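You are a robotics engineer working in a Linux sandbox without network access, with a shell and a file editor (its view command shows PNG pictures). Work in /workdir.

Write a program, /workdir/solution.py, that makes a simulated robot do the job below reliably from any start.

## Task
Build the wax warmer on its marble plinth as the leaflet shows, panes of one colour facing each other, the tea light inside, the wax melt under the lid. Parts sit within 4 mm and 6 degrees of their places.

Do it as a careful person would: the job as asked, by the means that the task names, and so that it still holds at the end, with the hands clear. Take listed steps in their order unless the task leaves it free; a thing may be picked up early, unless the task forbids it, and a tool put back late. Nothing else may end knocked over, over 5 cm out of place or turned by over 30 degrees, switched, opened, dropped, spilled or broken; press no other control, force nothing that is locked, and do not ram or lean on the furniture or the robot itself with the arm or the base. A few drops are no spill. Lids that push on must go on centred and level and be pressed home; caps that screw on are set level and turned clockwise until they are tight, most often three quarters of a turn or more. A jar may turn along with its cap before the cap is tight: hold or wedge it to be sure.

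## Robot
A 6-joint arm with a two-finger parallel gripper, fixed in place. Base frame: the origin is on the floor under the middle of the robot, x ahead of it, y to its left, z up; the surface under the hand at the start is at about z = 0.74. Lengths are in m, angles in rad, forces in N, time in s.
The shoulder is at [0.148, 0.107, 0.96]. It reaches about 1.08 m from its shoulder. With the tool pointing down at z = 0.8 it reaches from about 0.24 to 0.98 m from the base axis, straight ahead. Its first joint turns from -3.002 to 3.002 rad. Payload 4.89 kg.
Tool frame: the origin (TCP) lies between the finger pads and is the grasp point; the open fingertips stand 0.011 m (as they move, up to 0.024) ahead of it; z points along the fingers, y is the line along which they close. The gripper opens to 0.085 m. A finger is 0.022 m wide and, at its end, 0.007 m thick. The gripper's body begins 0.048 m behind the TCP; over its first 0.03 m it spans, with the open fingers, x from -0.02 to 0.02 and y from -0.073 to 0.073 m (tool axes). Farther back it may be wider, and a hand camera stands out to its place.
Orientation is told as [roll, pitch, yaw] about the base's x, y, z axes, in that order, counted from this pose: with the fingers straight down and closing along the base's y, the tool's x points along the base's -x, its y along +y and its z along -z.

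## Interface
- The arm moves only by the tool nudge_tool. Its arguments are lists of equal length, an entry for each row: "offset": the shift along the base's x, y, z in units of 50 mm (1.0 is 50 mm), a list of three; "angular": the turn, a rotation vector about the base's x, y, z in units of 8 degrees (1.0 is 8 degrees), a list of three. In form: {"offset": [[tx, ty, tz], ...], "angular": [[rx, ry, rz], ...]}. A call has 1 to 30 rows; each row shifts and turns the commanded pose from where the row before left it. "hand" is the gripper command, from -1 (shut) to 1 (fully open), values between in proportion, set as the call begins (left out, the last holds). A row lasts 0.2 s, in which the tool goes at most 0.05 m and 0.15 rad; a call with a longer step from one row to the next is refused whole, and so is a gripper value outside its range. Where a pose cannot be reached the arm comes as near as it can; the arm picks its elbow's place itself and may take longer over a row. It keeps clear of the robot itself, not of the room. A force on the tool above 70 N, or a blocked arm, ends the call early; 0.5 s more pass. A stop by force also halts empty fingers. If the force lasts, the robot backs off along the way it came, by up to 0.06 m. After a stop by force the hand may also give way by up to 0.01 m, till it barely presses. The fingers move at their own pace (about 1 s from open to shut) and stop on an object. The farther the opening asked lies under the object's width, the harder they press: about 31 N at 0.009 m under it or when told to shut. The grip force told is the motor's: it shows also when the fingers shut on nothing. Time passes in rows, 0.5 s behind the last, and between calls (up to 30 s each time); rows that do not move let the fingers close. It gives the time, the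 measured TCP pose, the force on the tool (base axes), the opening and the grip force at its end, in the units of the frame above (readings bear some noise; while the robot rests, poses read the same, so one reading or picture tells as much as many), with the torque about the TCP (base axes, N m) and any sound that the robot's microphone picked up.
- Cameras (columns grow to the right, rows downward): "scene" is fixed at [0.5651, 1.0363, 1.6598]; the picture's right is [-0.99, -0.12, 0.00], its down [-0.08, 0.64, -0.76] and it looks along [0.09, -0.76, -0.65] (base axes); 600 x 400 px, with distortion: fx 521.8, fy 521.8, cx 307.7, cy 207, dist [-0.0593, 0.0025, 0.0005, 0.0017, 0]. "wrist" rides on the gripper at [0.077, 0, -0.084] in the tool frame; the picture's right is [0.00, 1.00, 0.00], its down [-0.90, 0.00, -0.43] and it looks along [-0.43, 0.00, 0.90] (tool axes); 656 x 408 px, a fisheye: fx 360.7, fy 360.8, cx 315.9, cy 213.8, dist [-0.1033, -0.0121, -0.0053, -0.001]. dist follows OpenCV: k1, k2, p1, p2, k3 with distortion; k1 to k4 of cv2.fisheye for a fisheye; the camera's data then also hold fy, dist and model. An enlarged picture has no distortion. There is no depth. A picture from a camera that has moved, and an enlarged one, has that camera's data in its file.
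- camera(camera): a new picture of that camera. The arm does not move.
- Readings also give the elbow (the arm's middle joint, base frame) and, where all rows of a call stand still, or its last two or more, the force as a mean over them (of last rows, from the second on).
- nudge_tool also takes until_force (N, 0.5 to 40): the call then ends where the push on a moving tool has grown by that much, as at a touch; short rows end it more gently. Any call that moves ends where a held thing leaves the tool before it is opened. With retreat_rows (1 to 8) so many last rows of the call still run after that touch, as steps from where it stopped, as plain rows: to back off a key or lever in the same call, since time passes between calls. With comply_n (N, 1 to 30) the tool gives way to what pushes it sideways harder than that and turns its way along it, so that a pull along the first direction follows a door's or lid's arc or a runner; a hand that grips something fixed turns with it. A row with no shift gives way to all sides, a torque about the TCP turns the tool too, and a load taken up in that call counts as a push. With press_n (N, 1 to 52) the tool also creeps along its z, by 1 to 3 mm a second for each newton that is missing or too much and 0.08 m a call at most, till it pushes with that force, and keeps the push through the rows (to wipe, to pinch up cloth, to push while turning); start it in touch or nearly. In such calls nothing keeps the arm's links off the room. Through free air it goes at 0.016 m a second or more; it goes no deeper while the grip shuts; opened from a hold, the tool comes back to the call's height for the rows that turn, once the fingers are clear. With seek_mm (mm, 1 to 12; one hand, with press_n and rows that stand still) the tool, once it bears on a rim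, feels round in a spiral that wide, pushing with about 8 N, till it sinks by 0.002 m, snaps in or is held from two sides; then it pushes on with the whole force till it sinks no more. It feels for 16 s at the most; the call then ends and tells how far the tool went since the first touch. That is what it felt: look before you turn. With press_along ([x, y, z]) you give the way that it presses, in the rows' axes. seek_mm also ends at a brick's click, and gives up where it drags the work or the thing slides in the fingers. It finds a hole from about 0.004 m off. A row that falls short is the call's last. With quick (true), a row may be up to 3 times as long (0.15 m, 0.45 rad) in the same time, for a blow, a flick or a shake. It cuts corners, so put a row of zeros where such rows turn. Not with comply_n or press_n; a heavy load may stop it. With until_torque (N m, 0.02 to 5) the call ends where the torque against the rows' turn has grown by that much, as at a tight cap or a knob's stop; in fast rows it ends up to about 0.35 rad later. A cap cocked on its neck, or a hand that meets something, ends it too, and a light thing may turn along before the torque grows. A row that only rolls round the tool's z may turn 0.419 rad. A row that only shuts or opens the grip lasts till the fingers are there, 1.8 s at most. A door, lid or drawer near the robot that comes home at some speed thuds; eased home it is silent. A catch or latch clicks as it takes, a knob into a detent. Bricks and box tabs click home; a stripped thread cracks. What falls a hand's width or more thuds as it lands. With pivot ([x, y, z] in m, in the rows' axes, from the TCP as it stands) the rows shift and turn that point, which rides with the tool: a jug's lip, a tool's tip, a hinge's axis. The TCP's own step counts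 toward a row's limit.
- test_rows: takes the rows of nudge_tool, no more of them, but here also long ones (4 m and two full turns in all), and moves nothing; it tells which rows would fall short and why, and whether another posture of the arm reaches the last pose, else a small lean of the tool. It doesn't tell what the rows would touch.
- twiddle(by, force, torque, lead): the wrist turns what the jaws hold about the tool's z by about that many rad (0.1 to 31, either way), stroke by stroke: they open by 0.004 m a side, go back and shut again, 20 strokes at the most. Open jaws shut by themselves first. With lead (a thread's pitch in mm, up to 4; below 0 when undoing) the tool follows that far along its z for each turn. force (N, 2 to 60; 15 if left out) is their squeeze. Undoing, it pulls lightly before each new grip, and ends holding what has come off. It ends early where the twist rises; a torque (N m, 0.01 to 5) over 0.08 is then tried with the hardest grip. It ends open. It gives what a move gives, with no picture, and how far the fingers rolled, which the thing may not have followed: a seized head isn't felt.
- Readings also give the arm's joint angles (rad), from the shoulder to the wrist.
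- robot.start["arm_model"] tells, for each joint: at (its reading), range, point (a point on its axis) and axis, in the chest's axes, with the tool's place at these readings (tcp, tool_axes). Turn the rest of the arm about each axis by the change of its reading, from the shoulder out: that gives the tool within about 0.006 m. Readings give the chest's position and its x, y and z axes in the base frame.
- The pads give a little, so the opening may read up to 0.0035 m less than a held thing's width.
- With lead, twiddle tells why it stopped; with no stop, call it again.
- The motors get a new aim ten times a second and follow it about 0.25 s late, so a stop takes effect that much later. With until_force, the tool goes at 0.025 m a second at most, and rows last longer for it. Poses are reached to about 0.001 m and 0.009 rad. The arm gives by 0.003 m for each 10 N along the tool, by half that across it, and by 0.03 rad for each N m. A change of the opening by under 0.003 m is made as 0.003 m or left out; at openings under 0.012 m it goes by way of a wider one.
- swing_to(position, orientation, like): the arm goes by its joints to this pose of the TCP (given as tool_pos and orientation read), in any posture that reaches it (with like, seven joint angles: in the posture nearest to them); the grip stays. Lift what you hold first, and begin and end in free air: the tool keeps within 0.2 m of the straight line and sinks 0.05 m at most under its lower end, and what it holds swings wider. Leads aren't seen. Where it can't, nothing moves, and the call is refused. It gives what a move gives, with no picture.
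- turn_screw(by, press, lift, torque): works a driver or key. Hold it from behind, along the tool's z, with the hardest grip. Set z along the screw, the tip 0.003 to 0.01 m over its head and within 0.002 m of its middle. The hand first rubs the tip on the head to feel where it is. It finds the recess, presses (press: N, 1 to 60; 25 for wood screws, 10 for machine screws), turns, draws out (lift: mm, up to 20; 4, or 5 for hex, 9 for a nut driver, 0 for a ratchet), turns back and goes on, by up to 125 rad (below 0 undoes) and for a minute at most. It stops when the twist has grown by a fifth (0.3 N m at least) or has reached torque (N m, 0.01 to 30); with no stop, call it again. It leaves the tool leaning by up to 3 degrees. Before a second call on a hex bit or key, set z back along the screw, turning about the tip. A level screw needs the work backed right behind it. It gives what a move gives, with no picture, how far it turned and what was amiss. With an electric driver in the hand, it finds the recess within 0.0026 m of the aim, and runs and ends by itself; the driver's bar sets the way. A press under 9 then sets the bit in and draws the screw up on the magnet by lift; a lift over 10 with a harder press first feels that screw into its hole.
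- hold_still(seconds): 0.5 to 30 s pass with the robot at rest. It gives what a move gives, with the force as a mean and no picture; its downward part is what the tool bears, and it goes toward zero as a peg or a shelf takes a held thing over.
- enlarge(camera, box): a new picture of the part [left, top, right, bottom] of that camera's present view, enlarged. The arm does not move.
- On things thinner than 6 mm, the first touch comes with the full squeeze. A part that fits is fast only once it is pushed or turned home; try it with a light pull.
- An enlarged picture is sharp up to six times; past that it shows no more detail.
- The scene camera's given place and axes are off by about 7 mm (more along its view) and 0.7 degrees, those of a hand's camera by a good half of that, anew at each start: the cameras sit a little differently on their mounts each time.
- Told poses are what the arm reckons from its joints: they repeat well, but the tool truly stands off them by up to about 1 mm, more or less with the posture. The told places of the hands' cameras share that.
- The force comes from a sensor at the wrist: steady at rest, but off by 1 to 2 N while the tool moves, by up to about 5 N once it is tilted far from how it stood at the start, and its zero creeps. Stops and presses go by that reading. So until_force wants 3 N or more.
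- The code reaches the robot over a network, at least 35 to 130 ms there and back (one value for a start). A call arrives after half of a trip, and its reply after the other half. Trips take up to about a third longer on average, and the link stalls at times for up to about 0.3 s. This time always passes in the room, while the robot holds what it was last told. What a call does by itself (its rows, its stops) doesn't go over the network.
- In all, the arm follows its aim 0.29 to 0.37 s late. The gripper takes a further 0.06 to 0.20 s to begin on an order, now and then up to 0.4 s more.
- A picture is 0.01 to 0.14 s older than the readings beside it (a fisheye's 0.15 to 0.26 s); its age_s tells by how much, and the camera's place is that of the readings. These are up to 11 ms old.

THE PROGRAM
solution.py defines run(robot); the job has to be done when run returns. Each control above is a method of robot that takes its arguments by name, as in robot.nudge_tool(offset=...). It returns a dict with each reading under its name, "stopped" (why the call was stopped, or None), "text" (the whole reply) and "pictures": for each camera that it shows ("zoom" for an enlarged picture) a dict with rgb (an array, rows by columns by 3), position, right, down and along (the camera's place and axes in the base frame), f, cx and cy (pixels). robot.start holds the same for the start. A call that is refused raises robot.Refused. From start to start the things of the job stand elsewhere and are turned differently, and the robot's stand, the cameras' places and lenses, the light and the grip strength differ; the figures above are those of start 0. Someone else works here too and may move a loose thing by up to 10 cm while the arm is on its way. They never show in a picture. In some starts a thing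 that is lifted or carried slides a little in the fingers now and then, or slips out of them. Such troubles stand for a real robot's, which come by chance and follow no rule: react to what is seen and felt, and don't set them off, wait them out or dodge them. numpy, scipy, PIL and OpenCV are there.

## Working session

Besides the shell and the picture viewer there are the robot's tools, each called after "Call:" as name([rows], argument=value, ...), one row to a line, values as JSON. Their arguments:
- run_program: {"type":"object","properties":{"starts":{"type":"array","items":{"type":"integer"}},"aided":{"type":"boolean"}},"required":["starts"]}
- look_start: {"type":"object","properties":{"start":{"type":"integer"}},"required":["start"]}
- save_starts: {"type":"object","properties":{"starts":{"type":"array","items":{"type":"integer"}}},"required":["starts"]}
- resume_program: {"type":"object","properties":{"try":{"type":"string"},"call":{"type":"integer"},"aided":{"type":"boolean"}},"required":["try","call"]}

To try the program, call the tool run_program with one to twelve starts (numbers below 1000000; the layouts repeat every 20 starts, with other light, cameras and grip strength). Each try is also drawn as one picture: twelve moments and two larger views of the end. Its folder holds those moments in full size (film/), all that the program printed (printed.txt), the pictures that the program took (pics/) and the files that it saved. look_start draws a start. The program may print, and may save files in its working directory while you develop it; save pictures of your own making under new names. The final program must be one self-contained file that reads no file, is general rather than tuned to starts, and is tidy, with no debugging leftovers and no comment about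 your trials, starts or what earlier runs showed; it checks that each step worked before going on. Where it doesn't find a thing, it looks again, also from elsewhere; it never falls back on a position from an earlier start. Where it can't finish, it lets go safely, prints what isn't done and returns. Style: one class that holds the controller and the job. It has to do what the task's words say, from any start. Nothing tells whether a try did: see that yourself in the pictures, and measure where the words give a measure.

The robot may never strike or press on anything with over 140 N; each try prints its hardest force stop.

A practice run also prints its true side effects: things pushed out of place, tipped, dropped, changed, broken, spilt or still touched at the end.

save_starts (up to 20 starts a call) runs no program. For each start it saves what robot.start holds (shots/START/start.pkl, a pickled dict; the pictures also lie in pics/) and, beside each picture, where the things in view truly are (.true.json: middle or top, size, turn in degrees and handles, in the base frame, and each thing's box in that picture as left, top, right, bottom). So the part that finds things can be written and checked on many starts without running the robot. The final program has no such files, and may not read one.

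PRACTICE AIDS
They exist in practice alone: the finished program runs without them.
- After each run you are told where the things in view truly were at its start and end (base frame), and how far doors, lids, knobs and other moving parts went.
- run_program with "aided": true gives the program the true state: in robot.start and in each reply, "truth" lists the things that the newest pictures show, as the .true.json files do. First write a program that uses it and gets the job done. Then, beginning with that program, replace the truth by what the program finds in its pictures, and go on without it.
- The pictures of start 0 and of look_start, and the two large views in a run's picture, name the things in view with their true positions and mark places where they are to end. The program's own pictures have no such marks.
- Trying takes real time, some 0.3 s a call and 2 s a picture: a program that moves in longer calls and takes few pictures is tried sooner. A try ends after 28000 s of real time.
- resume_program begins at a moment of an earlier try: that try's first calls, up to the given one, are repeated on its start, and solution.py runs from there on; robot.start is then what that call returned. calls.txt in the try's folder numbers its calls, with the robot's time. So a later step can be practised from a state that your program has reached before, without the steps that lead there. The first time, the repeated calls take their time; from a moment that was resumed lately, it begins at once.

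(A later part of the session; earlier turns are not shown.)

```bash
cd /workdir && cat src/b_vision.py
```

```text
# ------------------------------------------------------------------ vision
# A view is a picture with its camera's pose and lens, and the boxes that stand
# in the way of the camera: the fingers, their load and other things.

CELL = 2 * MM


def make_view(picture, correction, fingers=(), load=()):
    axes = np.column_stack([picture["right"], picture["down"], picture["along"]])
    told = shift(*picture["position"])
    told[:3, :3] = Rotation.from_matrix(axes).as_matrix()
    logs = np.log(picture["rgb"].astype(np.float32) + 14)
    mixing = np.array([[1 / 3, 1, 0], [1 / 3, -1, 0.7], [1 / 3, 0, -0.7]], np.float32)
    return Record(rgb=picture["rgb"], smooth_rgb=cv2.blur(picture["rgb"], (3, 3)), image=logs @ mixing, fields={},
                  told=told, pose=told @ correction, fingers=list(fingers), load=list(load), blockers=list(fingers),
                  focal=np.array([picture["f"], picture.get("fy", picture["f"])]),
                  centre=np.array([picture["cx"], picture["cy"]]), size=np.array(picture["rgb"].shape[1::-1]),
                  fisheye=picture["dist"] if picture.get("model") == "fisheye" else None)


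def project(view, points, camera=None):
    camera = view.pose if camera is None else camera
    local = (points - camera[:3, 3]) @ camera[:3, :3]
    if view.fisheye is None:
        return local[..., :2] / np.maximum(local[..., 2:], 1e-6) * view.focal + view.centre
    radius = np.linalg.norm(local[..., :2], axis=-1, keepdims=True) + 1e-12
    angle = np.minimum(np.arctan2(radius, local[..., 2:]), 1.25)
    bent = angle * (1 + angle ** 2 * np.polyval(view.fisheye[::-1], angle ** 2))
    return local[..., :2] / radius * bent * view.focal + view.centre


def in_sight(view, points):
    pixels = project(view, points)
    sight = points - view.pose[:3, 3]
    inside = ((pixels > 3) & (pixels < view.size - 4)).all(1)
    inside &= sight @ view.pose[:3, 2] > 0.5 * np.linalg.norm(sight, axis=1)
    return inside & ~hidden_by(view.blockers, view.pose[:3, 3], points)


def showing(view, edges, pose):
    """The rows of an edge model that the view shows when the thing is at pose."""
    sight = moved(inverse(pose), view.pose[:3, 3]) - edges[:, :3]
    a, b = (sight * edges[:, 6:9]).sum(1) > 0, (sight * edges[:, 9:12]).sum(1) > 0
    edges = edges[(a ^ b) | (a & b & (edges[:, 12] > 0))]
    return edges[in_sight(view, moved(pose, edges[:, :3]))]


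def outline(view, edges, pose):
    """Pixels of the edge points, and the unit normals of the edges there."""
    pixels = project(view, moved(pose, edges[:, :3]))
    along = project(view, moved(pose, edges[:, :3] + 1e-4 * edges[:, 3:6])) - pixels
    along /= np.linalg.norm(along, axis=1, keepdims=True) + 1e-12
    return pixels, along[:, ::-1] * [-1, 1]


def pixel_size(view, pose):
    """About how wide a pixel is at the thing, in m."""
    return abs((pose[:3, 3] - view.pose[:3, 3]) @ view.pose[:3, 2]) / view.focal[0]


def edge_field(image, blur, faint=0.05):
    """Edge directions as doubled angles; their length nears 1 for any step clearly above faint."""
    smooth = cv2.GaussianBlur(image, (0, 0), blur)
    gx, gy = (cv2.Sobel(smooth, cv2.CV_32F, *order, scale=2.5 * blur / 8) for order in ((1, 0), (0, 1)))
    xx, xy, yy = (gx * gx).sum(2), (gx * gy).sum(2), (gy * gy).sum(2)
    return np.dstack([xx - yy, 2 * xy]) / (xx + yy + faint ** 2)[..., None]


def chroma(rgb):
    logs = np.log(np.asarray(rgb, np.float32) + 2)
    return np.minimum(logs[..., :2] - logs[..., 1:], 1.5)


def table_grey(view):
    """The camera's colour cast, from the greys of a picture of the table."""
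    smooth = cv2.blur(view.rgb, (5, 5))[::4, ::4]
    tints = chroma(smooth)
    return np.median(tints[(np.linalg.norm(tints, axis=2) < 0.25) & (smooth.mean(2) > 50)], axis=0)


def has_colour(rgb, colour, grey):
    middle, leeway = COLOURS[colour]
    return np.linalg.norm((chroma(rgb) - grey - middle) / leeway, axis=-1) < 1


def alike(colour, other):
    """Whether the one colour may be taken for the other."""
    (a, a_leeway), (b, b_leeway) = np.array(COLOURS[colour]), np.array(COLOURS[other])
    return np.linalg.norm((a - b) / (a_leeway + b_leeway)) < 1


def colour_share(views, points, colour, grey):
    """How many of the points that are in sight have the colour."""
    hits = []
    for view in views:
        u, v = np.round(project(view, points[in_sight(view, points)])).astype(int).T
        hits.extend(has_colour(view.smooth_rgb[v, u], colour, grey))
    return float(np.mean(hits)) if len(hits) > 3 else None


def make_plan(views, low, high):
    """A grid over a part of the table, on which the views are laid over each other."""
    x, y = (np.arange(a, b + 4 * CELL, CELL) for a, b in zip(low, high))
    return Record(views=views, x=x[:len(x) // 4 * 4], y=y[:len(y) // 4 * 4], fields={})


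def plan_field(plan, z):
    """The edges on the level plane at z (rows along y), as a mean that favours the steep views."""
    if z not in plan.fields:
        x, y = np.meshgrid(plan.x.reshape(-1, 4).mean(1), plan.y.reshape(-1, 4).mean(1))
        points = np.dstack([x, y, np.full_like(x, z)])
        total, weights = 0, 0.02
        for view in plan.views:
            sight = view.pose[:3, 3] - points
            seen = in_sight(view, points.reshape(-1, 3)).reshape(x.shape)
            weight = cv2.erode(seen * (sight[..., 2] / np.linalg.norm(sight, axis=2)) ** 4, np.ones((3, 3)))
            weight, pixels = (cv2.resize(a.astype(np.float32), None, fx=4, fy=4)
                              for a in (weight, project(view, points)))
            blur = max(0.3, 0.4 * CELL * view.focal[0] / max(view.pose[2, 3] - z, 0.05))
            flat = cv2.remap(cv2.GaussianBlur(view.image, (0, 0), blur), pixels, None, cv2.INTER_LINEAR)
            total, weights = total + edge_field(flat, 0.9) * weight[..., None], weights + weight
        plan.fields[z] = total / weights[..., None]
    return plan.fields[z]


def scan(plan, edges, yaws, count, z=TABLE):
    """The best places of a level thing by its level upper edges: (score, pose), best first."""
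    edges = edges[(edges[:, 8] > 0.6) & (np.abs(edges[:, 5]) < 0.1)]
    heights = np.round(edges[:, 2] / (2 * MM)) * 2 * MM
    radius = int(np.linalg.norm(edges[:, :2], axis=1).max() / CELL) + 2
    best, best_yaw = -1.0, 0.0
    for yaw in yaws:
        score = 0
        for height in np.unique(heights):
            rows = placed(turn(z=yaw), edges[heights == height])
            u, v = (np.round(rows[:, :2] / CELL).astype(int) + radius).T
            normal = 2 * np.arctan2(rows[:, 3], -rows[:, 4])
            kernel = np.zeros((2, 2 * radius + 1, 2 * radius + 1), np.float32)
            np.add.at(kernel, (slice(None), v, u), [np.cos(normal), np.sin(normal)])
            field = plan_field(plan, round(z + height, 3))
            score = score + sum(cv2.filter2D(field[..., k], -1, kernel[k], borderType=cv2.BORDER_CONSTANT)
                                for k in range(2)) / len(edges)
        best, best_yaw = np.maximum(best, score), np.where(score > best, yaw, best_yaw)
    v, u = np.nonzero((best == cv2.dilate(best, np.ones((15, 15)))) & (best > 0.12))
    order = np.argsort(-best[v, u])[:count]
    return [(float(best[i, j]), level(plan.x[j], plan.y[i], z, best_yaw[i, j])) for i, j in zip(v[order], u[order])]


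def edge_points(view, edges, pose, reach):
    """For each edge point the nearest clear edge in the picture: pixels, normals, which were found."""
    pixels, normals = outline(view, edges, pose)
    steps = np.arange(-reach - 1.5, reach + 1.6, 0.5)
    across = np.array([-1.5, 0, 1.5])[:, None, None, None] * (normals[:, ::-1] * [-1, 1])[:, None]
    samples = pixels[:, None] + steps[:, None] * normals[:, None] + across
    if "smooth" not in view.fields:
        view.fields["smooth"] = cv2.GaussianBlur(view.image, (0, 0), 0.8)
    profiles = np.stack([map_coordinates(view.fields["smooth"][..., c], [samples[..., 1], samples[..., 0]],
                                         order=1, mode="nearest").mean(0) for c in range(3)], -1)
    strength = np.linalg.norm(profiles[:, 4:] - profiles[:, :-4], axis=2)
    before, here, after = strength[:, :-2], strength[:, 1:-1], strength[:, 2:]
    offsets = steps[3:-3] + 0.25 * (before - after) / np.minimum(before - 2 * here + after, -1e-9)
    peaks = (here >= before) & (here > after) & (here > 0.03)
    merit = np.where(peaks, np.sqrt(here) * np.exp(-(steps[3:-3] / reach) ** 2), 0)
    pick = np.arange(len(pixels)), merit.argmax(1)
    found = merit[pick] > 0
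    return pixels + np.where(found, offsets[pick], 0)[:, None] * normals, normals, found


def agreement(views, edges, pose, within):
    """The share of the edge points in sight that lie on an edge of the pictures, and their number."""
    hits = []
    for view in views:
        rows = showing(view, edges, pose)
        if len(rows):
            leeway = max(within / pixel_size(view, pose @ shift(*rows[:, :3].mean(0))), 0.8)
            pixels, normals = outline(view, rows, pose)
            targets, _, found = edge_points(view, rows, pose, leeway + 1)
            aligned = field_at(view, 1.2, pixels, normals) > 0.1
            hits.append(found & aligned & (np.linalg.norm(targets - pixels, axis=1) < leeway))
    hits = np.concatenate(hits) if hits else np.zeros(0)
    return (float(hits.mean()) if len(hits) else 0.0), len(hits)


def field_at(view, blur, pixels, normals):
    """How well the picture's edges at the pixels run the way the model's do, from -1 to 1."""
    if blur not in view.fields:
        view.fields[blur] = edge_field(view.image, blur)
    u, v = np.moveaxis(np.clip(np.round(pixels), 0, view.size - 1).astype(int), -1, 0)
    field = view.fields[blur][v, u]
    x, y = normals[..., 0], normals[..., 1]
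    return field[..., 0] * (x * x - y * y) + field[..., 1] * 2 * x * y


def rough_fits(views, edges, start, spread, pivot, count, grain):
    """The likeliest of a cloud of twists about the pivot, each within the spread (m, rad) of start."""
    random = np.random.default_rng(0)
    frame = start @ shift(*pivot)
    shown = [(view, showing(view, edges, start)) for view in views]
    shown = [(view, rows[::max(1, len(rows) // 120)]) for view, rows in shown if len(rows)]
    if not shown:
        return [np.zeros(6)]

    def scores(twists, detail):
        turns = Rotation.from_rotvec(twists[:, 3:]).as_matrix()
        total = 0
        for view, rows in shown:
            points = np.einsum("kij,nj->kni", turns, rows[:, :3] - pivot) + twists[:, None, :3]
            blur = 1.2 * 2 ** np.clip(round(math.log2(grain * detail / pixel_size(view, frame) / 1.2)), 0, 3)
            normals = outline(view, rows, start)[1]
            total = total + field_at(view, blur, project(view, moved(frame, points)), normals).sum(1)
        return total

    twists = random.uniform(-1, 1, (5000, 6)) * spread
    twists[:1000] *= 0.35
    twists[0] = 0
    seeds = twists[np.argsort(-scores(twists, 0.6 * MM))[:40]]
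    for scale, detail in ((0.15, 0.5 * MM), (0.08, 0.3 * MM), (0.04, 0.2 * MM), (0.02, 0.15 * MM)):
        cloud = seeds[:, None] + random.normal(0, scale, (len(seeds), 60, 6)) * spread
        cloud[:, 0] = seeds
        marks = scores(cloud.reshape(-1, 6), detail).reshape(len(seeds), -1)
        order = np.argsort(-marks.max(1))[:max(count, len(seeds) * 2 // 3)]
        seeds = cloud[order, marks.argmax(1)[order]]
    return list(seeds[:count])


def fit(views, edges, start, spread, pivot=(0, 0, 0), count=3, grain=1):
    """Fits an edge model to the views, near start. The spread tells how far it may lie off in its
    own axes, as three shifts in mm and three turns about the pivot in degrees."""
    spread = np.asarray(spread, float) * [MM, MM, MM, DEG, DEG, DEG]
    leeway = np.maximum(spread / 2, 1e-6)
    pivot = np.asarray(pivot, float)

    def pose_at(six):
        return start @ shift(*pivot) @ twist(six) @ shift(*-pivot)

    results = []
    for six in rough_fits(views, edges, start, spread, pivot, count, grain):
        for reach in (0.8 * MM, 0.5 * MM, 0.35 * MM):
            pose, matches = pose_at(six), []
            for view in views:
                rows = showing(view, edges, pose)
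                if len(rows):
                    size = pixel_size(view, pose @ shift(*rows[:, :3].mean(0)))
                    targets, normals, found = edge_points(view, rows, pose, max(grain * reach / size, 2))
                    matches.append((view, rows[found, :3], targets[found], normals[found],
                                    max(0.6, 0.3 * grain * reach / size)))

            def residuals(x):
                at = pose_at(x)
                misses = [((project(view, moved(at, points)) - targets) * normals).sum(1) / noise
                          for view, points, targets, normals, noise in matches]
                softened = [np.sign(miss) * np.sqrt(np.log1p(miss ** 2)) for miss in misses]
                return np.concatenate(softened + [x / leeway])

            six = least_squares(residuals, six, x_scale=leeway, max_nfev=8).x
        quality, points = agreement(views, edges, pose_at(six), grain * 0.3 * MM)
        results.append(Record(pose=pose_at(six), quality=quality, points=points))
    return max(results, key=lambda result: result.quality)


def table_rim(views, grey):
    """Points round the rim of the grey table top, as far as it lies in the table's area."""
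    x, y = (np.arange(a, b, 0.01) for a, b in zip(*TABLE_AREA))
    marks = [np.pad(np.where(has_colour(view.smooth_rgb, "pale", grey), 1, -0.5), 1) for view in views]
    plain = votes(views, marks, np.stack(np.meshgrid(x, y, TABLE, indexing="ij"), -1)[:, :, 0]) > 0
    front = max(x[(plain.mean(1) < 0.6) & (x < 0.5)], default=x[0]) + 0.01
    sides = y[plain[(x > front) & (x < 0.8)].mean(0) > 0.5]
    right, left = (sides[0], sides[-1]) if len(sides) else (y[0], y[-1])
    corners = [(front, right, TABLE), (front, left, TABLE), (x[-1], left, TABLE), (x[-1], right, TABLE)]
    return np.vstack([np.linspace(corners[k - 1], corners[k], 60) for k in range(4)])


def evidence(view, colour, grey, known, rim):
    """How much each pixel speaks for a lost thing of this colour, from -1 to 1. Beyond the table's
    rim, and where a known thing may hide it or be taken for it, a pixel says little."""
    brightness = view.smooth_rgb.mean(2)
    border = np.clip(project(view, rim), -9999, 9999).astype(np.int32)
    table = cv2.fillPoly(np.zeros(brightness.shape, np.uint8), [border], 1)
    match = has_colour(view.smooth_rgb, colour, grey) & (brightness > 12)
    if alike(colour, "pale"):
        match &= brightness > 1.12 * cv2.medianBlur(brightness.astype(np.uint8), 151)
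    elif colour == "walnut":
        bare = brightness[has_colour(view.smooth_rgb, "pale", grey) & (table > 0)]
        match &= brightness < 0.62 * np.median(bare if len(bare) else brightness)
    marks = (np.where(match, 1, -1) * np.where(table, 1, 0.15)).astype(np.float32)
    covers = [(view.fingers + view.load, True)]
    covers += [(body(thing), thing.name == "leaflet" or any(alike(colour, other) for other in thing.colours
                                                            if other != "oak")) for thing in known]
    for boxes, confusing in covers:
        for pose, half in boxes:
            points = box_points([(pose, half + 4 * MM)], 30 * MM)
            points = points[(points - view.pose[:3, 3]) @ view.pose[:3, 2] > 20 * MM]
            if len(points) > 2:
                hull = cv2.convexHull(np.round(project(view, points)).astype(np.int32))
                covered = cv2.fillConvexPoly(np.zeros(marks.shape, np.uint8), hull, 1) > 0
                marks[covered] = np.clip(marks[covered], -0.2, 0.2 if confusing else 1)
    return cv2.copyMakeBorder(cv2.GaussianBlur(marks, (0, 0), 1.5), 1, 1, 1, 1, cv2.BORDER_CONSTANT, value=0)


def votes(views, marks, points):
    """The evidence for the points, summed over the views."""
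    total = 0
    for view, picture in zip(views, marks):
        u, v = np.moveaxis(np.clip(project(view, points) + 1.5, 0, view.size + 1).astype(int), -1, 0)
        total = total + picture[v, u]
    return total


def blobs(views, marks, low, high, cell, count, likely):
    """The middles of the places over a part of the table with the most evidence, which counts less
    far from the likely point."""
    axes = [np.arange(a, b, cell) for a, b in zip((*low, TABLE + 2 * MM), (*high, TABLE + 0.19))]
    grid = np.stack(np.meshgrid(*axes, indexing="ij"), -1)
    weight = np.maximum(votes(views, marks, grid) - 1.05, 0) ** 2
    weight /= 1 + (np.linalg.norm((grid - likely)[..., :2], axis=-1) / 0.12) ** 2
    found = []
    for _ in range(count):
        density = gaussian_filter(weight, 12 * MM / cell, mode="constant")
        if density.max() <= 0:
            break
        near = np.linalg.norm(grid - grid[np.unravel_index(density.argmax(), density.shape)], axis=-1) < 0.07
        found.append(np.average(grid[near], axis=0, weights=weight[near] + 1e-9))
        weight[near] = 0
    return found


def tumbled_poses(views, marks, kind, near, boxes, count):
    """The poses near a point, turned in any way, that best explain the evidence. It hardly tells a
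    top from a foot, or a pane's height from its width, so each pose comes both ways."""
    random = np.random.default_rng(0)
    middle = np.array([0, 0, kind.size[2] / 2])
    model = kind.edges[random.permutation(len(kind.edges))[:120], :3] - middle
    model *= np.linspace(0.95, 0.2, len(model))[:, None] ** 0.5
    faces = kind.size.min() / kind.size
    boxes = [each for each in boxes if apart(each[0], shift(*near)) < 0.2]

    def scores(turns, places):
        points = np.einsum("kij,nj->kni", turns.as_matrix(), model) + places[:, None]
        some = points[:, :16].reshape(-1, 3)
        buried = (distance_to(boxes, some) < -3 * MM) | (some[:, 2] < TABLE - 2 * MM)
        total = -buried.reshape(len(places), -1).mean(1) * len(views)
        for view, picture in zip(views, marks):
            sight = near - view.pose[:3, 3]
            area = np.abs(sight @ turns.as_matrix()) @ faces / np.linalg.norm(sight)
            total += area * votes([view], [picture], points).mean(1)
        return total

    turns, places = Rotation.from_quat(random.normal(size=(6000, 4))), near + random.normal(0, 11 * MM, (6000, 3))
    best = np.argsort(-scores(turns, places))[:50]
    for scale in (1, 0.7, 0.5, 0.35, 0.25, 0.15, 0.1):
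        parents = np.repeat(best, 50)
        noise = random.normal(0, scale, (len(parents), 6)) * (np.arange(len(parents)) % 50 > 0)[:, None]
        turns = Rotation.from_rotvec(noise[:, 3:] * 14 * DEG) * turns[parents]
        places = places[parents] + noise[:, :3] * 7 * MM
        result = scores(turns, places).reshape(-1, 50)
        best = (50 * np.arange(len(result)) + result.argmax(1))[np.argsort(-result.max(1))]
    others = [turn(x=math.pi)] if not kind.reversible else [turn(y=QUARTER)] if kind.sides == 2 else []
    return [shift(*places[k]) @ turn(*turns[k].as_rotvec()) @ other @ shift(*-middle)
            for k in best[:count] for other in [np.eye(4)] + others]


def calibrate(views, edges, pose):
    """The camera's true pose against its told one, from views of a level thing near pose."""
    x = np.zeros(9)

    def thing(x):
        return pose @ level(x[6], x[7], 0, x[8])

    matches = []
    for view in views:
        own = fit([view], edges, pose, (12, 12, 10, 1.5, 1.5, 4))
        if own.quality > 0.45:
            rows = showing(view, edges, own.pose)
            targets, normals, found = edge_points(view, rows, own.pose, 2.5)
            matches.append((view, rows[found, :3], targets[found], normals[found]))
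    if len(matches) < max(4, len(views) - 1):
        return None

    def residuals(x):
        misses = [((project(view, moved(thing(x), points), view.told @ twist(x)) - targets) * normals).sum(1)
                  for view, points, targets, normals in matches]
        return np.concatenate(misses + [x[:3] / (4 * MM), x[3:6] / (0.5 * DEG)])

    for scale in (10, 3, 0.7):
        solved = least_squares(residuals, x, loss="cauchy", f_scale=scale, x_scale=MM)
        x = solved.x
    return Record(correction=twist(x), pose=thing(x), miss=float(np.median(np.abs(solved.fun))))
```

```bash
cd /workdir && sed -n 1,420p src/c_job.py
```

```text
# ----------------------------------------------------------------- the job

SURVEY_PLACES = ((0.38, 0.3), (0.66, 0.3), (0.71, -0.07), (0.42, -0.07), (0.38, -0.44), (0.66, -0.44))
SURVEY_HEIGHT = 1.08
TABLE_AREA = (0.16, -0.78), (1.12, 0.62)
NUDGES = np.array([(0, 0), (0, 1), (0, -1), (1.5, 0), (-1.5, 0), (0, 2), (0, -2), (0, 3), (0, -3)]) * 0.9 * MM


class Builder:
    """Drives the arm and builds the warmer. Whatever goes wrong in a step raises RuntimeError."""

    def __init__(self, robot):
        self.robot = robot
        self.held = self.grip = None
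        self.in_hand = np.eye(4)
        self.read(robot.start)
        self.aim = self.hand
        self.correction = np.eye(4)
        self.grey = self.rim = None
        self.surveys = 0
        self.lens = make_view(robot.start["pictures"]["wrist"], self.correction)
        self.mount = inverse(self.hand) @ self.lens.told

        self.plinth, self.leaflet = new_thing("plinth"), new_thing("leaflet")
        self.block, self.stand = new_thing("post block"), new_thing("pane stand")
        self.posts = [new_thing("post", self.block, place) for place in BLOCK_HOLES]
        self.panes = [new_thing("pane", self.stand, place) for place in STAND_SLOTS]
        self.loose = [new_thing(name) for name in
                      ("top frame", "candle cup", "tea light", "wax melt", "melting dish", "lid")]
        self.things = [self.plinth, self.leaflet, self.block, self.stand] + self.loose + self.posts + self.panes

    # ---- moving

    def read(self, reply):
        self.reply = reply
        self.opening = reply["opening"]
        self.hand = shift(*reply["tool_pos"])
        self.hand[:3, :3] = Rotation.from_euler("xyz", reply["orientation"]).as_matrix()
        if self.held:
            self.held.pose = self.hand @ self.in_hand

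    def send(self, steps, rest=0, **options):
        """Runs the hand through the steps, a row for each. Tells whether it was stopped on the way."""
        steps = list(steps) + [steps[-1] if steps else self.aim] * rest
        for first in range(0, len(steps), 30):
            poses = [self.aim] + steps[first:first + 30]
            pairs = list(zip(poses, poses[1:]))
            offsets = [(b[:3, 3] - a[:3, 3]) / 0.05 for a, b in pairs]
            turns = [Rotation.from_matrix(b[:3, :3] @ a[:3, :3].T).as_rotvec() / (8 * DEG) for a, b in pairs]
            self.read(self.robot.nudge_tool(offset=np.array(offsets).tolist(), angular=np.array(turns).tolist(),
                                            **options))
            self.aim = poses[-1]
            off = inverse(self.aim) @ self.hand
            if self.reply["stopped"] or np.linalg.norm(off[:3, 3]) > 3 * MM or tilt_of(off) > 1.5 * DEG:
                self.aim = self.hand
            self.check_hold()
            if self.reply["stopped"]:
                return True
        return False

    def check_hold(self):
        if self.held and self.opening < max(self.grip.width - 6 * MM, 1.2 * MM):
            lost, self.held = self.held, None
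            lost.found = False
            raise RuntimeError(f"the {lost.name} has left the fingers")

    def glide(self, *goals, stride=40 * MM, rest=0):
        """A free move through the goals, with a pause at each corner."""
        steps = []
        for start, goal in zip((self.aim,) + goals, goals):
            if not np.allclose(start, goal, atol=1e-5):
                steps += steps[-1:] + between(start, goal, stride, 0.13)
        if self.send(steps, rest):
            raise RuntimeError(f"the arm was {self.reply['stopped']}")

    def feel(self, goal, force, stride=2 * MM):
        """A slow move that ends at a touch. Tells whether it did."""
        return self.send(between(self.aim, goal, stride, 0.02), until_force=force)

    def set_opening(self, opening):
        self.send([], rest=4, hand=float(np.clip(2 * opening / 0.085 - 1, -1, 1)))

    def settle(self, goal, point=(0, 0, 0), within=0.35 * MM):
        """Brings the hand to the goal so exactly that a point of it is right. The arm ignores the
        smallest steps, so it comes in by a short hop and twist."""
        for _ in range(3):
            self.glide(shift(z=5 * MM) @ goal @ turn(z=1.5 * DEG), goal, stride=15 * MM, rest=1)
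            miss = moved(goal, point) - moved(self.hand, point)
            if np.linalg.norm(miss[:2]) < within and tilt_of(inverse(goal) @ self.hand) < 0.3 * DEG:
                break
            self.aim = self.hand
        if np.linalg.norm(miss) > 3 * MM:
            raise RuntimeError("the arm does not reach the place")
        self.aim = goal

    def rise(self, height):
        self.glide(within_reach(shift(z=max(0, height - self.aim[2, 3])) @ self.aim))

    # ---- keeping clear

    def known(self, *ignored):
        return [thing for thing in self.things
                if thing.found and all(thing is not other for other in (self.held, *ignored))]

    def obstacles(self, *ignored):
        return [each for thing in self.known(*ignored) for each in body(thing)]

    @staticmethod
    def room_at(hand, points, boxes):
        """The reach to spare at a pose, and the gap between all that moves and the boxes."""
        spare, arm = arm_at(hand)
        near = [each for each in boxes if apart(each[0], hand) < 0.5]
        return spare, distance_to(near, np.vstack([moved(hand, points), arm])).min()

    def way_to(self, goal):
        """The lowest clear way to the goal, or None: up, across and down. It stays above the height
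        of the loose parts, which someone may have moved."""
        start = self.aim
        boxes = self.obstacles() + [box(shift(z=TABLE), (-0.2, -1, -0.05), (1.3, 1, 0.025))]
        points = hand_points(self.opening)
        if self.held:
            points = np.vstack([points, box_points(body(self.held, self.in_hand), 10 * MM)])
        ends = [(end[:3, 3], self.room_at(end, points, boxes)[1]) for end in (start, goal)]

        def shortfall(way, enough):
            worst = 0.0
            for a, b in zip(way, way[1:]):
                for pose in between(a, b, 20 * MM, 0.15):
                    wanted = min([25 * MM] + [gap + 0.3 * np.linalg.norm(pose[:3, 3] - end) for end, gap in ends])
                    spare, gap = self.room_at(pose, points, boxes)
                    worst = max(worst, wanted - gap - 2 * MM, -3 * spare)
                    if worst > enough:
                        return worst
            return worst

        ways = [[start, goal]]
        options = itertools.product(np.arange(0, 0.31, 0.025), (0, 0.06, 0.12, 0.2))
        for rise, pull in sorted(options, key=lambda option: option[0] + 0.8 * option[1]):
            first, last = (shift(z=max(start[2, 3], goal[2, 3]) + rise - end[2, 3]) @ end for end in (start, goal))
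            ways.append([start, within_reach(first), within_reach(first, pull), within_reach(last, pull),
                         within_reach(last), goal])
        best, least = None, 18 * MM
        for way in ways:
            lack = shortfall(way, least)
            if lack < least:
                best, least = way[1:], lack
            if least <= 0:
                break
        return best

    def travel(self, goal):
        way = self.way_to(goal)
        if way is None:
            raise RuntimeError("there is no clear way for the arm")
        self.glide(*way, rest=2)

    def awkwardness(self, poses, points, boxes):
        """A cost for working at these poses; infinite where the hand cannot be."""
        if abs(yaw_of(poses[0])) > 160 * DEG or tilt_of(poses[0]) > 70 * DEG:
            return math.inf
        if min(arm_at(pose)[0] for pose in poses) < 3 * MM:
            return math.inf
        spare, gap = np.min([self.room_at(pose, points, boxes) for pose in poses], axis=0)
        lowest = min(moved(poses[0], points)[:, 2].min(), arm_at(poses[0])[1][:, 2].min() - 10 * MM)
        if min(gap, lowest - TABLE) < 0.3 * MM:
            return math.inf
        return (4 * max(0, 1 - gap / (15 * MM)) ** 2 + max(0, 1 - spare / (25 * MM)) ** 2
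                + tilt_of(poses[0]) / (16 * DEG) + 0.3 * (yaw_of(poses[0]) / QUARTER) ** 2)

    # ---- seeing

    def picture(self, points=None):
        """A view of the hand camera, enlarged to the points if there are any."""
        fingers = finger_boxes(self.hand, self.opening)
        if points is None:
            fingers = [(middle, half + 4 * MM) for middle, half in fingers]
            shot = self.robot.camera(camera="wrist")["pictures"]["wrist"]
        else:
            self.lens.pose = self.hand @ self.mount @ self.correction
            pixels = np.clip(project(self.lens, points), (110, 0), self.lens.size - (110, 1))
            low, high = pixels.min(0), pixels.max(0)
            half = np.clip((high - low).max() / 2 + 8, 55, self.lens.size[1] / 2 - 1)
            middle = np.clip((low + high) / 2, half, self.lens.size - 1 - half)
            frame = [int(value) for value in np.concatenate([middle - half, middle + half])]
            shot = self.robot.enlarge(camera="wrist", box=frame)["pictures"]["zoom"]
        return make_view(shot, self.correction, fingers, body(self.held) if self.held else [])

    def close_up(self, *things):
        return self.picture(box_points([each for thing in things for each in body(thing)], 30 * MM))

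    def survey(self):
        """Pictures of the whole table; each survey takes them from other places."""
        dx, dy = ((0, 0), (-0.05, 0.1), (0.04, -0.1))[self.surveys % 3]
        self.surveys += 1
        self.rise(SURVEY_HEIGHT)
        views = []
        for x, y in SURVEY_PLACES if self.hand[1, 3] > -0.07 else SURVEY_PLACES[::-1]:
            self.glide(within_reach(level(x + dx, y + dy, SURVEY_HEIGHT)), stride=45 * MM, rest=2)
            views.append(self.picture())
        self.grey = np.median([table_grey(view) for view in views], axis=0)
        self.rim = table_rim(views, self.grey)
        return views

    def look_around(self, point, size):
        """Enlarged pictures of the space round a point, from above and from three sides."""
        points = box_points([(shift(*point), np.full(3, size / 2))], size)
        boxes, views = self.obstacles(), []
        for back, yaw in ((0.07, -1.3), (0.1, 0), (-0.03, 0), (0.07, 1.3)):
            poses = [within_reach(level(*point[:2], max(point[2] + 0.17, 0.98), yaw) @ shift(-back), pull)
                     for pull in (0, 0.04, 0.08, 0.12)]
            clear = [pose for pose in poses if self.room_at(pose, hand_points(self.opening), boxes)[1] > 20 * MM]
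            way = clear and self.way_to(clear[0])
            if way:
                self.glide(*way, rest=2)
                views.append(self.picture(points))
        return views

    def contents(self, thing):
        """All that stands in the thing or on it."""
        inner = [other for other in self.things if other.host is thing]
        return inner + [each for other in inner for each in self.contents(other)]

    def relocate(self, thing, pose):
        change = pose @ inverse(thing.pose)
        for each in [thing] + self.contents(thing):
            each.pose, each.found = change @ each.pose, True

    def unblock(self, views, *things):
        """Lets everything but these things stand in the way of the views."""
        boxes = self.obstacles(*things)
        for view in views:
            view.blockers = view.fingers + boxes + ([] if any(thing is self.held for thing in things) else view.load)

    def measure(self, views, thing, spread, pivot=(0, 0, 0)):
        """Fits a thing to the views near where it is thought to be. Gives the fit if it is good."""
        self.unblock(views, thing)
        edge_on = thing is self.held and thing.sort == "pane" and not self.grip.edgewise
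        result = fit(views, PANE_EDGE_ON if edge_on else thing.kind.edges, thing.pose, spread, pivot,
                     grain=thing.kind.grain)
        return result if result.quality > (0.45 if thing.kind.sides else 0.6) and result.points >= 25 else None

    def tint(self, views, thing, pose):
        """How much of the thing shows its colour."""
        shares = [colour_share(views, moved(pose, thing.kind.patch), colour, self.grey) for colour in thing.colours]
        return max(0.5 if share is None else share for share in shares)

    def seek(self, plan, thing):
        """Looks for an upright thing and its contents on the plan of the table."""
        group = [(each, inverse(thing.pose) @ each.pose) for each in [thing] + self.contents(thing)]
        members = [each for each, _ in group]
        edges = np.vstack([placed(place, each.kind.coarse) for each, place in group])
        if thing is self.leaflet:
            plan = make_plan(plan.views, (self.plinth.pose[0, 3], TABLE_AREA[0][1]), TABLE_AREA[1])
            yaws = np.arange(-30, 31, 1.5) * DEG
        else:
            yaws = yaw_of(thing.pose) + yaws_of(thing.kind)
        self.unblock(plan.views, *members)
        best, best_merit = None, 0.15
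        for score, pose in scan(plan, edges, yaws, 8):
            if distance_to(self.obstacles(*members), moved(pose, [[0, 0, 5 * MM]]))[0] < 8 * MM:
                continue
            if thing is self.leaflet:
                result = fit(plan.views, thing.kind.edges, pose, (10, 50, 0, 0, 0, 2), count=1, grain=3)
                score, pose = 1.5 * score * result.quality, result.pose
            shares = [self.tint(plan.views, each, pose @ place) for each, place in group]
            merit = score * min(1, shares[0] / 0.6) * min(1, np.mean(shares[1:] or [1]) / 0.6)
            if merit > best_merit:
                best, best_merit = pose, merit
        if best is not None:
            self.relocate(thing, best)
        return best is not None

    def find(self, things, views=None, rounds=3):
        """Finds upright things on the table, looking from elsewhere while one is missing. Gives the
        last views."""
        for _ in range(rounds):
            seen, views = views or self.survey(), None
            for view in seen:
                view.pose = view.told @ self.correction
            plan = make_plan(seen, *TABLE_AREA)
            things = [thing for thing in things if not self.seek(plan, thing)]
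            if not things:
                break
        return seen

    def signs_of(self, part, views):
        return [evidence(view, part.colours[0], self.grey, self.known(part), self.rim) for view in views]

    def examine(self, part, point, seats):
        """Looks round a point for a part that may stand in one of the seats, stand on something or lie
        in any way. Gives its pose and the views, or None."""
        kind, boxes = part.kind, self.obstacles(part)
        views = self.look_around(point, kind.size.max() + 30 * MM)
        if len(views) < 2:
            return None
        self.unblock(views, part)
        marks, area = self.signs_of(part, views), (point[:2] - 0.09, point[:2] + 0.09)
        pivot = np.array([0, 0, kind.size[2] / 2])
        core = pivot + 0.7 * (kind.edges[:, :3] - pivot)
        spread = np.array([5, 5, 5, 7, 7, {"post": 30}.get(part.sort, 7 if kind.sides else 0)])

        def coloured(pose):
            return votes(views, marks, moved(pose, core)).mean() > 0 or self.tint(views, part, pose) > 0.25

        def merit(result):
            taken = np.mean(distance_to(boxes, moved(result.pose, core)) < 0) > 0.4
            return -math.inf if taken else (result.quality - 0.35) * result.points

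        starts = [seat for seat in seats if apart(seat, shift(*point)) < 0.08]
        for z in floors_at(point, boxes):
            standing = scan(make_plan(views, *area), kind.coarse, yaws_of(kind), 20, z)
            starts += [pose for _, pose in standing if coloured(pose)][:3]
        for near in blobs(views, marks, *area, 4 * MM, 1, point):
            starts += tumbled_poses(views, marks, kind, near, boxes, 10)
        fits = [fit(views, kind.edges, start, spread, pivot, 1, kind.grain) for start in starts]
        for result in sorted(fits, key=merit, reverse=True)[:2]:
            for leeway in ([*kind.size / 3 / MM, *spread[3:] / 5], spread, spread / 2):
                result = max(result, fit(views, kind.edges, result.pose, leeway, pivot, 3, kind.grain), key=merit)
            clear = result.quality > (0.38 if part.sort == "post" else 0.5) and result.points >= 60
            if clear and merit(result) > 0 and coloured(result.pose):
                return laid_flat(part, result.pose, boxes), views
        return None

    def search(self, step, views):
        """Looks for a part that has fallen; the more often it was missed, the more places are tried."""
        part, slots = step.part, self.slots_for(step.part)
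        last = middle_of(part)[:3, 3]
        for point in blobs(views, self.signs_of(part, views), *TABLE_AREA, 7 * MM, 1 + part.misses, last) + [last]:
            sighting = self.examine(part, point, [seat_of(place) for place in [step] + slots])
            if sighting:
                part.pose, part.views = sighting
                part.found, part.host = True, None
                if lies_at(part, part.pose, seat_of(step), 5 * MM, 7 * DEG):
                    part.host, part.pose, part.views = step.host, seat_of(step), []
                elif any(lies_at(part, part.pose, seat_of(slot), 12 * MM, 12 * DEG) for slot in slots):
                    part.host = slots[0].host
                return

    def look_for(self, step):
        """Finds a part that is not where it was thought to be."""
        part = step.part
        part.misses += 1
        part.views = []
        self.set_opening(0.085)
        upright = part.misses == 1 and (part.host or part.sort not in ("post", "pane"))
        views = self.find([part.host or part] if upright else [], rounds=1)
        if not part.found:
            self.search(step, views)
        if not part.found:
            raise RuntimeError(f"the {part.name} is not to be seen")

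    def calibrate_camera(self):
        """Looks at the plinth from several sides to learn how the camera sits on the hand."""
        views = []
        for forward, height, yaw in ((0, 0.98, 0), (0, 0.92, 1.5), (0.04, 0.92, 0.75), (-0.04, 0.92, 0),
                                     (0.04, 0.92, -0.75), (0, 0.92, -1.5)):
            pose = level(*self.plinth.pose[:2, 3], height, yaw) @ shift(forward)
            self.glide(within_reach(pose), rest=2)
            views.append(self.close_up(self.plinth))
        result = calibrate(views, self.plinth.kind.edges, self.plinth.pose)
        if result is None or result.miss > 1.2:
            return False
        self.correction = result.correction
        self.relocate(self.plinth, result.pose)
        return True

    def get_bearings(self):
        """Finds everything on the table and tells the panes apart."""
        self.set_opening(0.085)
        for _ in range(4):
            views = self.find([self.plinth], rounds=1)
            if self.plinth.found and self.calibrate_camera():
                break
            self.plinth.found = False
        else:
            raise RuntimeError("the plinth is not to be seen")
        views = views + self.find([self.leaflet, self.block, self.stand] + self.loose, views)
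        if not self.block.found or not self.stand.found:
            raise RuntimeError("the posts or the panes are not to be seen")
        self.unblock(views, *self.panes)

        def greenness(pane):
            green, orange = (colour_share(views, moved(pane.pose, pane.kind.patch), colour, self.grey) or 0
                             for colour in ("green", "orange"))
            return green - orange

        self.panes.sort(key=greenness)
        for pane, colour in zip(self.panes, ("orange", "orange", "green", "green")):
            pane.colours, pane.name = [colour], f"{colour} pane"

    # ---- choosing

    def steps(self):
        """The leaflet's steps: the part, what it goes into, its place there, how deep it goes in, and by
        how much it may fall short of that."""
        frame, cup, light, melt, dish, lid = self.loose
        plan = [(cup, self.plinth, shift(z=22 * MM), 6), (light, cup, shift(z=14.5 * MM), 8.5)]
        plan += [(post, self.plinth, shift(*corner, 8 * MM), 20) for post, corner in zip(self.posts, CORNERS)]
        plan += [(pane, self.plinth, turn(z=k * QUARTER) @ shift(0, 46 * MM, 28 * MM), 104)
                 for pane, k in zip(self.panes, (0, 2, 1, 3))]
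        plan += [(frame, self.plinth, shift(z=116 * MM), 16), (dish, frame, shift(z=6 * MM), 8),
                 (melt, dish, shift(z=11.5 * MM), 14.5), (lid, dish, shift(z=19.5 * MM), 6.5)]
        return [Record(part=part, host=host, place=place, depth=depth * MM, slack=max(2.5, depth / 10) * MM)
                for part, host, place, depth in plan]

    def slots_for(self, part):
        """Steps that put a post or a pane back into a free place of its rack."""
        racks = {"post": (self.block, BLOCK_HOLES), "pane": (self.stand, STAND_SLOTS)}
        rack, places = racks.get(part.sort, (None, []))
        depths = [rack.kind.size[2] - place[2, 3] for place in places]
        steps = [Record(part=part, host=rack, place=place, depth=depth, slack=depth - 6 * MM)
                 for place, depth in zip(places, depths)]
        boxes = self.obstacles(part, rack)
        return [step for step in steps
                if distance_to(boxes, box_points(body(part, seat_of(step)), 10 * MM)).min() > 10 * MM]

    def open_places(self, part):
        """The points of the table within easy reach that are farthest from its rim and from all things."""
        grid = np.array(list(itertools.product(np.arange(0.44, 0.8, 0.11), np.arange(-0.45, 0.36, 0.1), [TABLE])))
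        room = np.minimum(distance_to(self.obstacles(part), grid), cdist(grid, self.rim).min(1))
```

```bash
cd /workdir && sed -n 421,900p src/c_job.py
```

```text
        return grid[np.argsort(-room)[:6]]

    def rests_for(self, part):
        """Steps that stand a part up: a pane in its stand, anything else on the table."""
        if part.sort == "pane":
            return self.slots_for(part)
        return [Record(part=part, host=None, place=level(*point, yaw), depth=0, slack=6 * MM)
                for point in self.open_places(part) for yaw in yaws_of(part.kind, 30)]

    @staticmethod
    def gap_for(part, grip):
        """How far the fingers open to go round a part."""
        return min(grip.width + (14 if part.kind.sides else 18) * MM, 0.085)

    @staticmethod
    def hover_for(part, grip, hand):
        """The pose, back along the fingers, from which the camera looks at a part."""
        return hand @ shift(z=min(part.kind.size[2] - grip.tips[2], 25 * MM) + 25 * MM)

    def choose_spin(self, step, grip):
        """The best of the alike turns of a part in its seat, as (cost, spin)."""
        points = hand_points(min(grip.width + 9 * MM, 0.085))
        boxes = self.obstacles(step.part, step.host)
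        options = []
        for spin in step.part.kind.spins:
            hand = seat_of(step) @ spin @ grip.pose
            options.append((self.awkwardness([hand, shift(z=step.depth + 8 * MM) @ hand], points, boxes), spin))
        return min(options, key=lambda option: option[0])

    def choose_grip(self, part, grips, steps):
        """The grip and the step that suit each other and the way the part lies, or None. The part's
        pose becomes that of its likenesses to which the grip belongs."""
        boxes = self.obstacles(part)
        best, least = None, math.inf
        for grip in sorted(grips, key=lambda grip: tilt_of(grip.pose)):
            if tilt_of(grip.pose) / (16 * DEG) > least or any(grip is other for other in part.failed_grips):
                continue
            pads = box(np.eye(4), (-PAD, -grip.width / 2, -tip_length(grip.width)), (PAD, grip.width / 2, 0.015))
            points = np.vstack([hand_points(self.gap_for(part, grip)), box_points([pads], 6 * MM)])
            takes = []
            for like in part.kind.likenesses:
                grasp = part.pose @ like @ grip.pose
                poses = [grasp, self.hover_for(part, grip, grasp), shift(z=25 * MM) @ grasp]
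                takes.append((self.awkwardness(poses, points, boxes), like))
            taking, like = min(takes, key=lambda option: option[0])
            for step in steps if taking < least else []:
                cost = taking + self.choose_spin(step, grip)[0]
                if cost < least:
                    best, least = (like, grip, step), cost
        if best is None:
            return None
        part.pose = part.pose @ best[0]
        return best[1:]

    # ---- handling

    def spot(self, part):
        """Measures a part from where the hand hovers. Tells whether it is there."""
        view = self.close_up(part, part.host or part)
        if part.views:
            self.unblock([view], part)
            share, points = agreement([view], part.kind.edges, part.pose, 1.5 * MM)
            return share > 0.3 or points < 25
        if part.host:
            rack = self.measure([view], part.host, (8, 8, 0, 0, 0, 4))
            if rack is None:
                return False
            self.relocate(part.host, rack.pose)
            result = self.measure([view], part, (2, 2, 0, 2, 2, 3))
        else:
            result = self.measure([view], part, (10, 10, 2, 0, 0, 5) if part.kind.sides else (10, 10, 0, 0, 0, 0))
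        if result is None or (not part.host and self.tint([view], part, result.pose) < 0.25):
            return False
        part.pose = level(*result.pose[:2, 3], part.pose[2, 3], yaw_of(result.pose))
        return True

    def drag_clear(self, part):
        """Draws a part that the fingers cannot get round toward the open, under the shut fingertips."""
        boxes, points = self.obstacles(part), box_points(body(part), 10 * MM) + [0, 0, 3 * MM]
        middle, fingers = middle_of(part)[:3, 3], hand_points(0)
        low, high = self.rim.min(0)[:2] + 0.07, self.rim.max(0)[:2] - 0.07

        def openness(way):
            gaps = [distance_to(boxes, points + share * way).min() for share in np.linspace(0, 1, 12)]
            free = min(gaps) > min(gaps[0], 5 * MM) - 2 * MM and (low < (middle + way)[:2]).all() and (
                (middle + way)[:2] < high).all()
            return min(gaps[-1], 0.07) - 0.1 * np.linalg.norm(way) if free else -1

        ways = [length * turn(z=angle * DEG)[:3, 0] for length in (0.04, 0.08, 0.12) for angle in range(0, 360, 10)]
        hands = [level(*middle + [0, 0, 8 * MM], yaw * DEG) @ turn(y=lean * DEG) @ shift(z=tip_length(0))
                 for yaw in range(-150, 151, 15) for lean in (0, 15, -15, 30)]
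        way = max(ways, key=openness)
        costs = [self.awkwardness([shift(*share * way) @ hand for share in (0, 0.25, 0.5, 1)]
                                  + [hand @ shift(z=0.05)], fingers, boxes) for hand in hands]
        if openness(way) > -1 and min(costs) < math.inf:
            hand = hands[np.argmin(costs)]
            self.set_opening(0)
            self.travel(hand @ shift(z=0.05))
            if self.feel(hand @ shift(z=-0.03), 4, stride=4 * MM):
                self.send(between(self.aim, shift(*way) @ self.aim, 6 * MM, 1), press_n=7, press_along=[0, 0, -1])
            self.glide(within_reach(shift(z=0.05) @ self.aim))
            part.pose = shift(*way) @ part.pose

    def approach(self, step):
        """Hovers over the part with open fingers. Gives the grip, and the step for which it serves:
        the given one, or one that first stands the part up."""
        part = step.part
        usual, slanted = GRIPS[part.sort]
        for _ in range(3):
            upright = abs(part.pose[2, 2]) > math.cos(20 * DEG)
            choice = (upright and self.choose_grip(part, usual, [step])
                      or self.choose_grip(part, usual + slanted, self.rests_for(part)))
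            if choice is None:
                part.found = False
                if part.views:
                    self.drag_clear(part)
                raise RuntimeError(f"the hand cannot get at the {part.name}")
            grip, expected = choice[0], part.pose
            self.set_opening(self.gap_for(part, grip))
            self.travel(self.hover_for(part, grip, part.pose @ grip.pose))
            if not self.spot(part):
                part.found = False
                raise RuntimeError(f"the {part.name} is not where it was")
            if apart(part.pose, expected) < 8 * MM:
                break
        return choice

    def take(self, part, grip):
        part.failed_grips.append(grip)
        grasp = part.pose @ grip.pose
        hover = self.hover_for(part, grip, grasp)
        self.settle(hover, within=0.6 * MM)
        touched = self.feel(grasp, 5, stride=4 * MM)
        if not touched or np.linalg.norm(self.hand[:3, 3] - grasp[:3, 3]) < 2.5 * MM:
            self.set_opening(max(grip.width - 12 * MM, 0))
            if abs(self.opening - grip.width) < min(4 * MM, grip.width / 2):
                dx, _, dz = (inverse(self.hand) @ grasp)[:3, 3]
                self.held, self.grip, self.in_hand = part, grip, shift(dx, 0, dz) @ inverse(grip.pose)
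                top = part.host.pose[2, 3] + part.host.kind.size[2] if part.host else part.pose[2, 3]
                lift = within_reach(shift(z=top - part.pose[2, 3] + 25 * MM) @ self.aim)
                part.host, part.misses, part.views = None, 0, []
                if not self.feel(lift, 20, stride=5 * MM):
                    part.failed_grips = []
                    return
                self.glide(grasp, stride=5 * MM)
                self.held = None
            self.set_opening(self.gap_for(part, grip))
        self.glide(hover, stride=10 * MM)
        part.found = False
        raise RuntimeError(f"the fingers could not take the {part.name}")

    def measure_hold(self, view):
        """Measures how the part sits in the fingers. It may have slid down or turned, but a small
        change in height or tilt, or a rise, is more likely the fit's own error."""
        part, grip = self.held, self.grip
        spin = 1 if part.kind.sides else 0

        def measured(along, down, tilt):
            spread = (1, along, down, tilt, spin, spin) if grip.edgewise else (along, 1, down, spin, tilt, spin)
            return self.measure([view], part, spread, grip.tips)

        result, turned = measured(8, 22, 1), measured(12, 22, 20)
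        if turned and tilt_of(inverse(part.pose) @ turned.pose) > 4.5 * DEG and (
                not result or turned.quality > result.quality + 0.04):
            result = turned
        elif result and not grip.edgewise:
            slide = (inverse(part.pose) @ result.pose)[:3, 3]
            if np.abs(slide).max() < 2 * MM or slide[2] > 2 * MM:
                unmoved = measured(2, 0, 1.5 if part.kind.size[2] > 50 * MM else 0)
                result = unmoved if unmoved and unmoved.quality > result.quality - 0.15 else result
        if result:
            self.in_hand, part.pose = inverse(self.hand) @ result.pose, result.pose

    def measure_site(self, view, step):
        """Measures what the part goes into; panes and the frame go by the tops of the posts, too. Tells
        whether it is there, as far as the view can show."""
        host = step.host
        posts = self.posts if host is self.plinth and step.part.sort in ("pane", "top frame") else []
        edges = np.vstack([host.kind.edges] + [placed(inverse(host.pose) @ post.pose, POST_TOP) for post in posts])
        self.unblock([view], host, *posts)
        result = fit([view], edges, host.pose, (4, 4, 0, 0, 0, 1.5 if host.kind.sides else 0))
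        if result.quality > 0.4 and result.points >= 25:
            self.relocate(host, result.pose)
        return result.quality > 0.4 or result.points < 25

    def lower(self, step, seat):
        """Lowers the held part into the seat by feel. Tells whether it went in; if not, lifts it again."""
        part = self.held

        def hand_at(height, sideways=0.0):
            return shift(z=height) @ seat @ shift(y=sideways) @ inverse(self.in_hand)

        self.settle(hand_at(step.depth + 2.5 * MM), self.in_hand[:3, 3])
        touched = False
        if part.sort == "pane" and step.host is self.plinth:
            # A wiggle draws a leaning post's groove over the pane's edge.
            entered = step.depth - 10 * MM
            touched = self.feel(hand_at(entered), 4)
            if not touched:
                self.glide(*(hand_at(entered, way * MM) for way in (1.8, -1.8, 0)), stride=2 * MM)
                touched = self.feel(hand_at(8 * MM), 5, stride=4 * MM)
        if not touched:
            self.feel(hand_at(-4 * MM), 10 if part.sort == "post" else 4, stride=1.5 * MM)
        height = part.pose[2, 3] - seat[2, 3]
        # A round part drops the last bit, where the fingertips meet the rim of its seat.
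        tips = moved(self.hand, [0, 0, -tip_length(self.opening)])[2] - part.pose[2, 3]
        drop = 0 if part.kind.sides else max(0, step.depth - tips + PAD * math.sin(tilt_of(self.hand)))
        if height < step.slack + drop:
            return True
        self.glide(shift(z=step.depth + 6 * MM - height) @ self.aim, stride=6 * MM)
        return False

    def put(self, step):
        """Carries the held part to its seat, puts it in and lets go."""
        part, grip = self.held, self.grip
        spin = self.choose_spin(step, grip)[1]
        for nudges in (NUDGES[:1], NUDGES[:1], NUDGES):
            seat = seat_of(step) @ spin
            above = shift(z=step.depth + 25 * MM) @ seat @ inverse(self.in_hand)
            self.travel(within_reach(above @ shift(0 if part.kind.sides else 25 * MM)))
            site = moved(seat, spots(35, step.depth / MM)[:, :3])
            view = self.picture(np.vstack([box_points(body(part), 30 * MM), site]))
            self.measure_hold(view)
            if step.host and not self.measure_site(view, step):
                self.find([self.plinth if step.host.fitted else step.host], rounds=1)
            elif any(self.lower(step, seat_of(step) @ shift(*nudge) @ spin) for nudge in nudges):
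                break
        else:
            raise RuntimeError(f"the {part.name} does not go in")
        part.host, part.pose = step.host, seat_of(step) @ spin
        self.let_go()

    def let_go(self):
        part, self.held = self.held, None
        self.set_opening(self.grip.width + 9 * MM)
        self.glide(self.hover_for(part, self.grip, self.aim), stride=8 * MM, rest=2)

    def is_seated(self, step):
        """Looks whether a part that has just been let go sits in its place."""
        part = step.part
        if part.sort == "pane":
            self.glide(within_reach(shift(z=25 * MM) @ self.aim @ shift(y=20 * MM)), rest=2)
        spread = (3, 3, 4, 4, 4, 4) if part.kind.sides else (4, 4, 0, 0, 0, 0)
        result = self.measure([self.close_up(part)], part, spread)
        return result is not None and lies_at(part, result.pose, seat_of(step), 3.5 * MM, 5.5 * DEG)

    def install(self, step):
        """Builds one part in and checks it, going back to whatever went wrong."""
        part = step.part
        for _ in range(10):
            try:
                if self.held:
                    self.set_down()
                if not part.found:
                    self.look_for(step)
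                if part.host is step.host:
                    return
                grip, goal = self.approach(step)
                self.take(part, grip)
                self.put(goal)
                if goal is step:
                    if self.is_seated(step):
                        return
                    part.found, part.host, part.misses = False, None, 1
            except RuntimeError as trouble:
                print(f"Trying again: {trouble}.")
        raise RuntimeError(f"the {part.name} could not be built in")

    def set_down(self):
        """Stands the held part in a free place."""
        rests = [(self.choose_spin(rest, self.grip)[0], rest) for rest in self.rests_for(self.held)]
        cost, rest = min(rests, key=lambda option: option[0], default=(math.inf, None))
        if cost == math.inf:
            raise RuntimeError(f"there is no place to put the {self.held.name} down")
        self.put(rest)

    def withdraw(self):
        """Lowers whatever is still held till it touches, over a free place if there is a way to one,
        lets go and takes the hand away."""
        if self.held:
            poses = [shift(*point) @ shift(z=0.03) @ inverse(self.in_hand) for point in self.open_places(self.held)]
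            ways = (self.way_to(within_reach(pose)) for pose in poses)
            self.glide(*next(filter(None, ways), []))
            self.feel(shift(z=TABLE - self.aim[2, 3]) @ self.aim, 5, stride=4 * MM)
            self.let_go()
        self.glide(within_reach(shift(z=0.08) @ self.aim), within_reach(shift(z=0.08) @ self.aim, 0.12))

    def work(self):
        try:
            self.get_bearings()
            for step in self.steps():
                self.install(step)
                step.part.fitted = True
        except (RuntimeError, self.robot.Refused) as trouble:
            missing = [step.part.name for step in self.steps() if not step.part.fitted]
            print(f"Stopped: {trouble}. Not built in: {', '.join(missing)}.")
        for _ in range(3):
            try:
                return self.withdraw()
            except (RuntimeError, self.robot.Refused) as trouble:
                print(f"While taking the hand away: {trouble}.")


def run(robot):
    Builder(robot).work()
```

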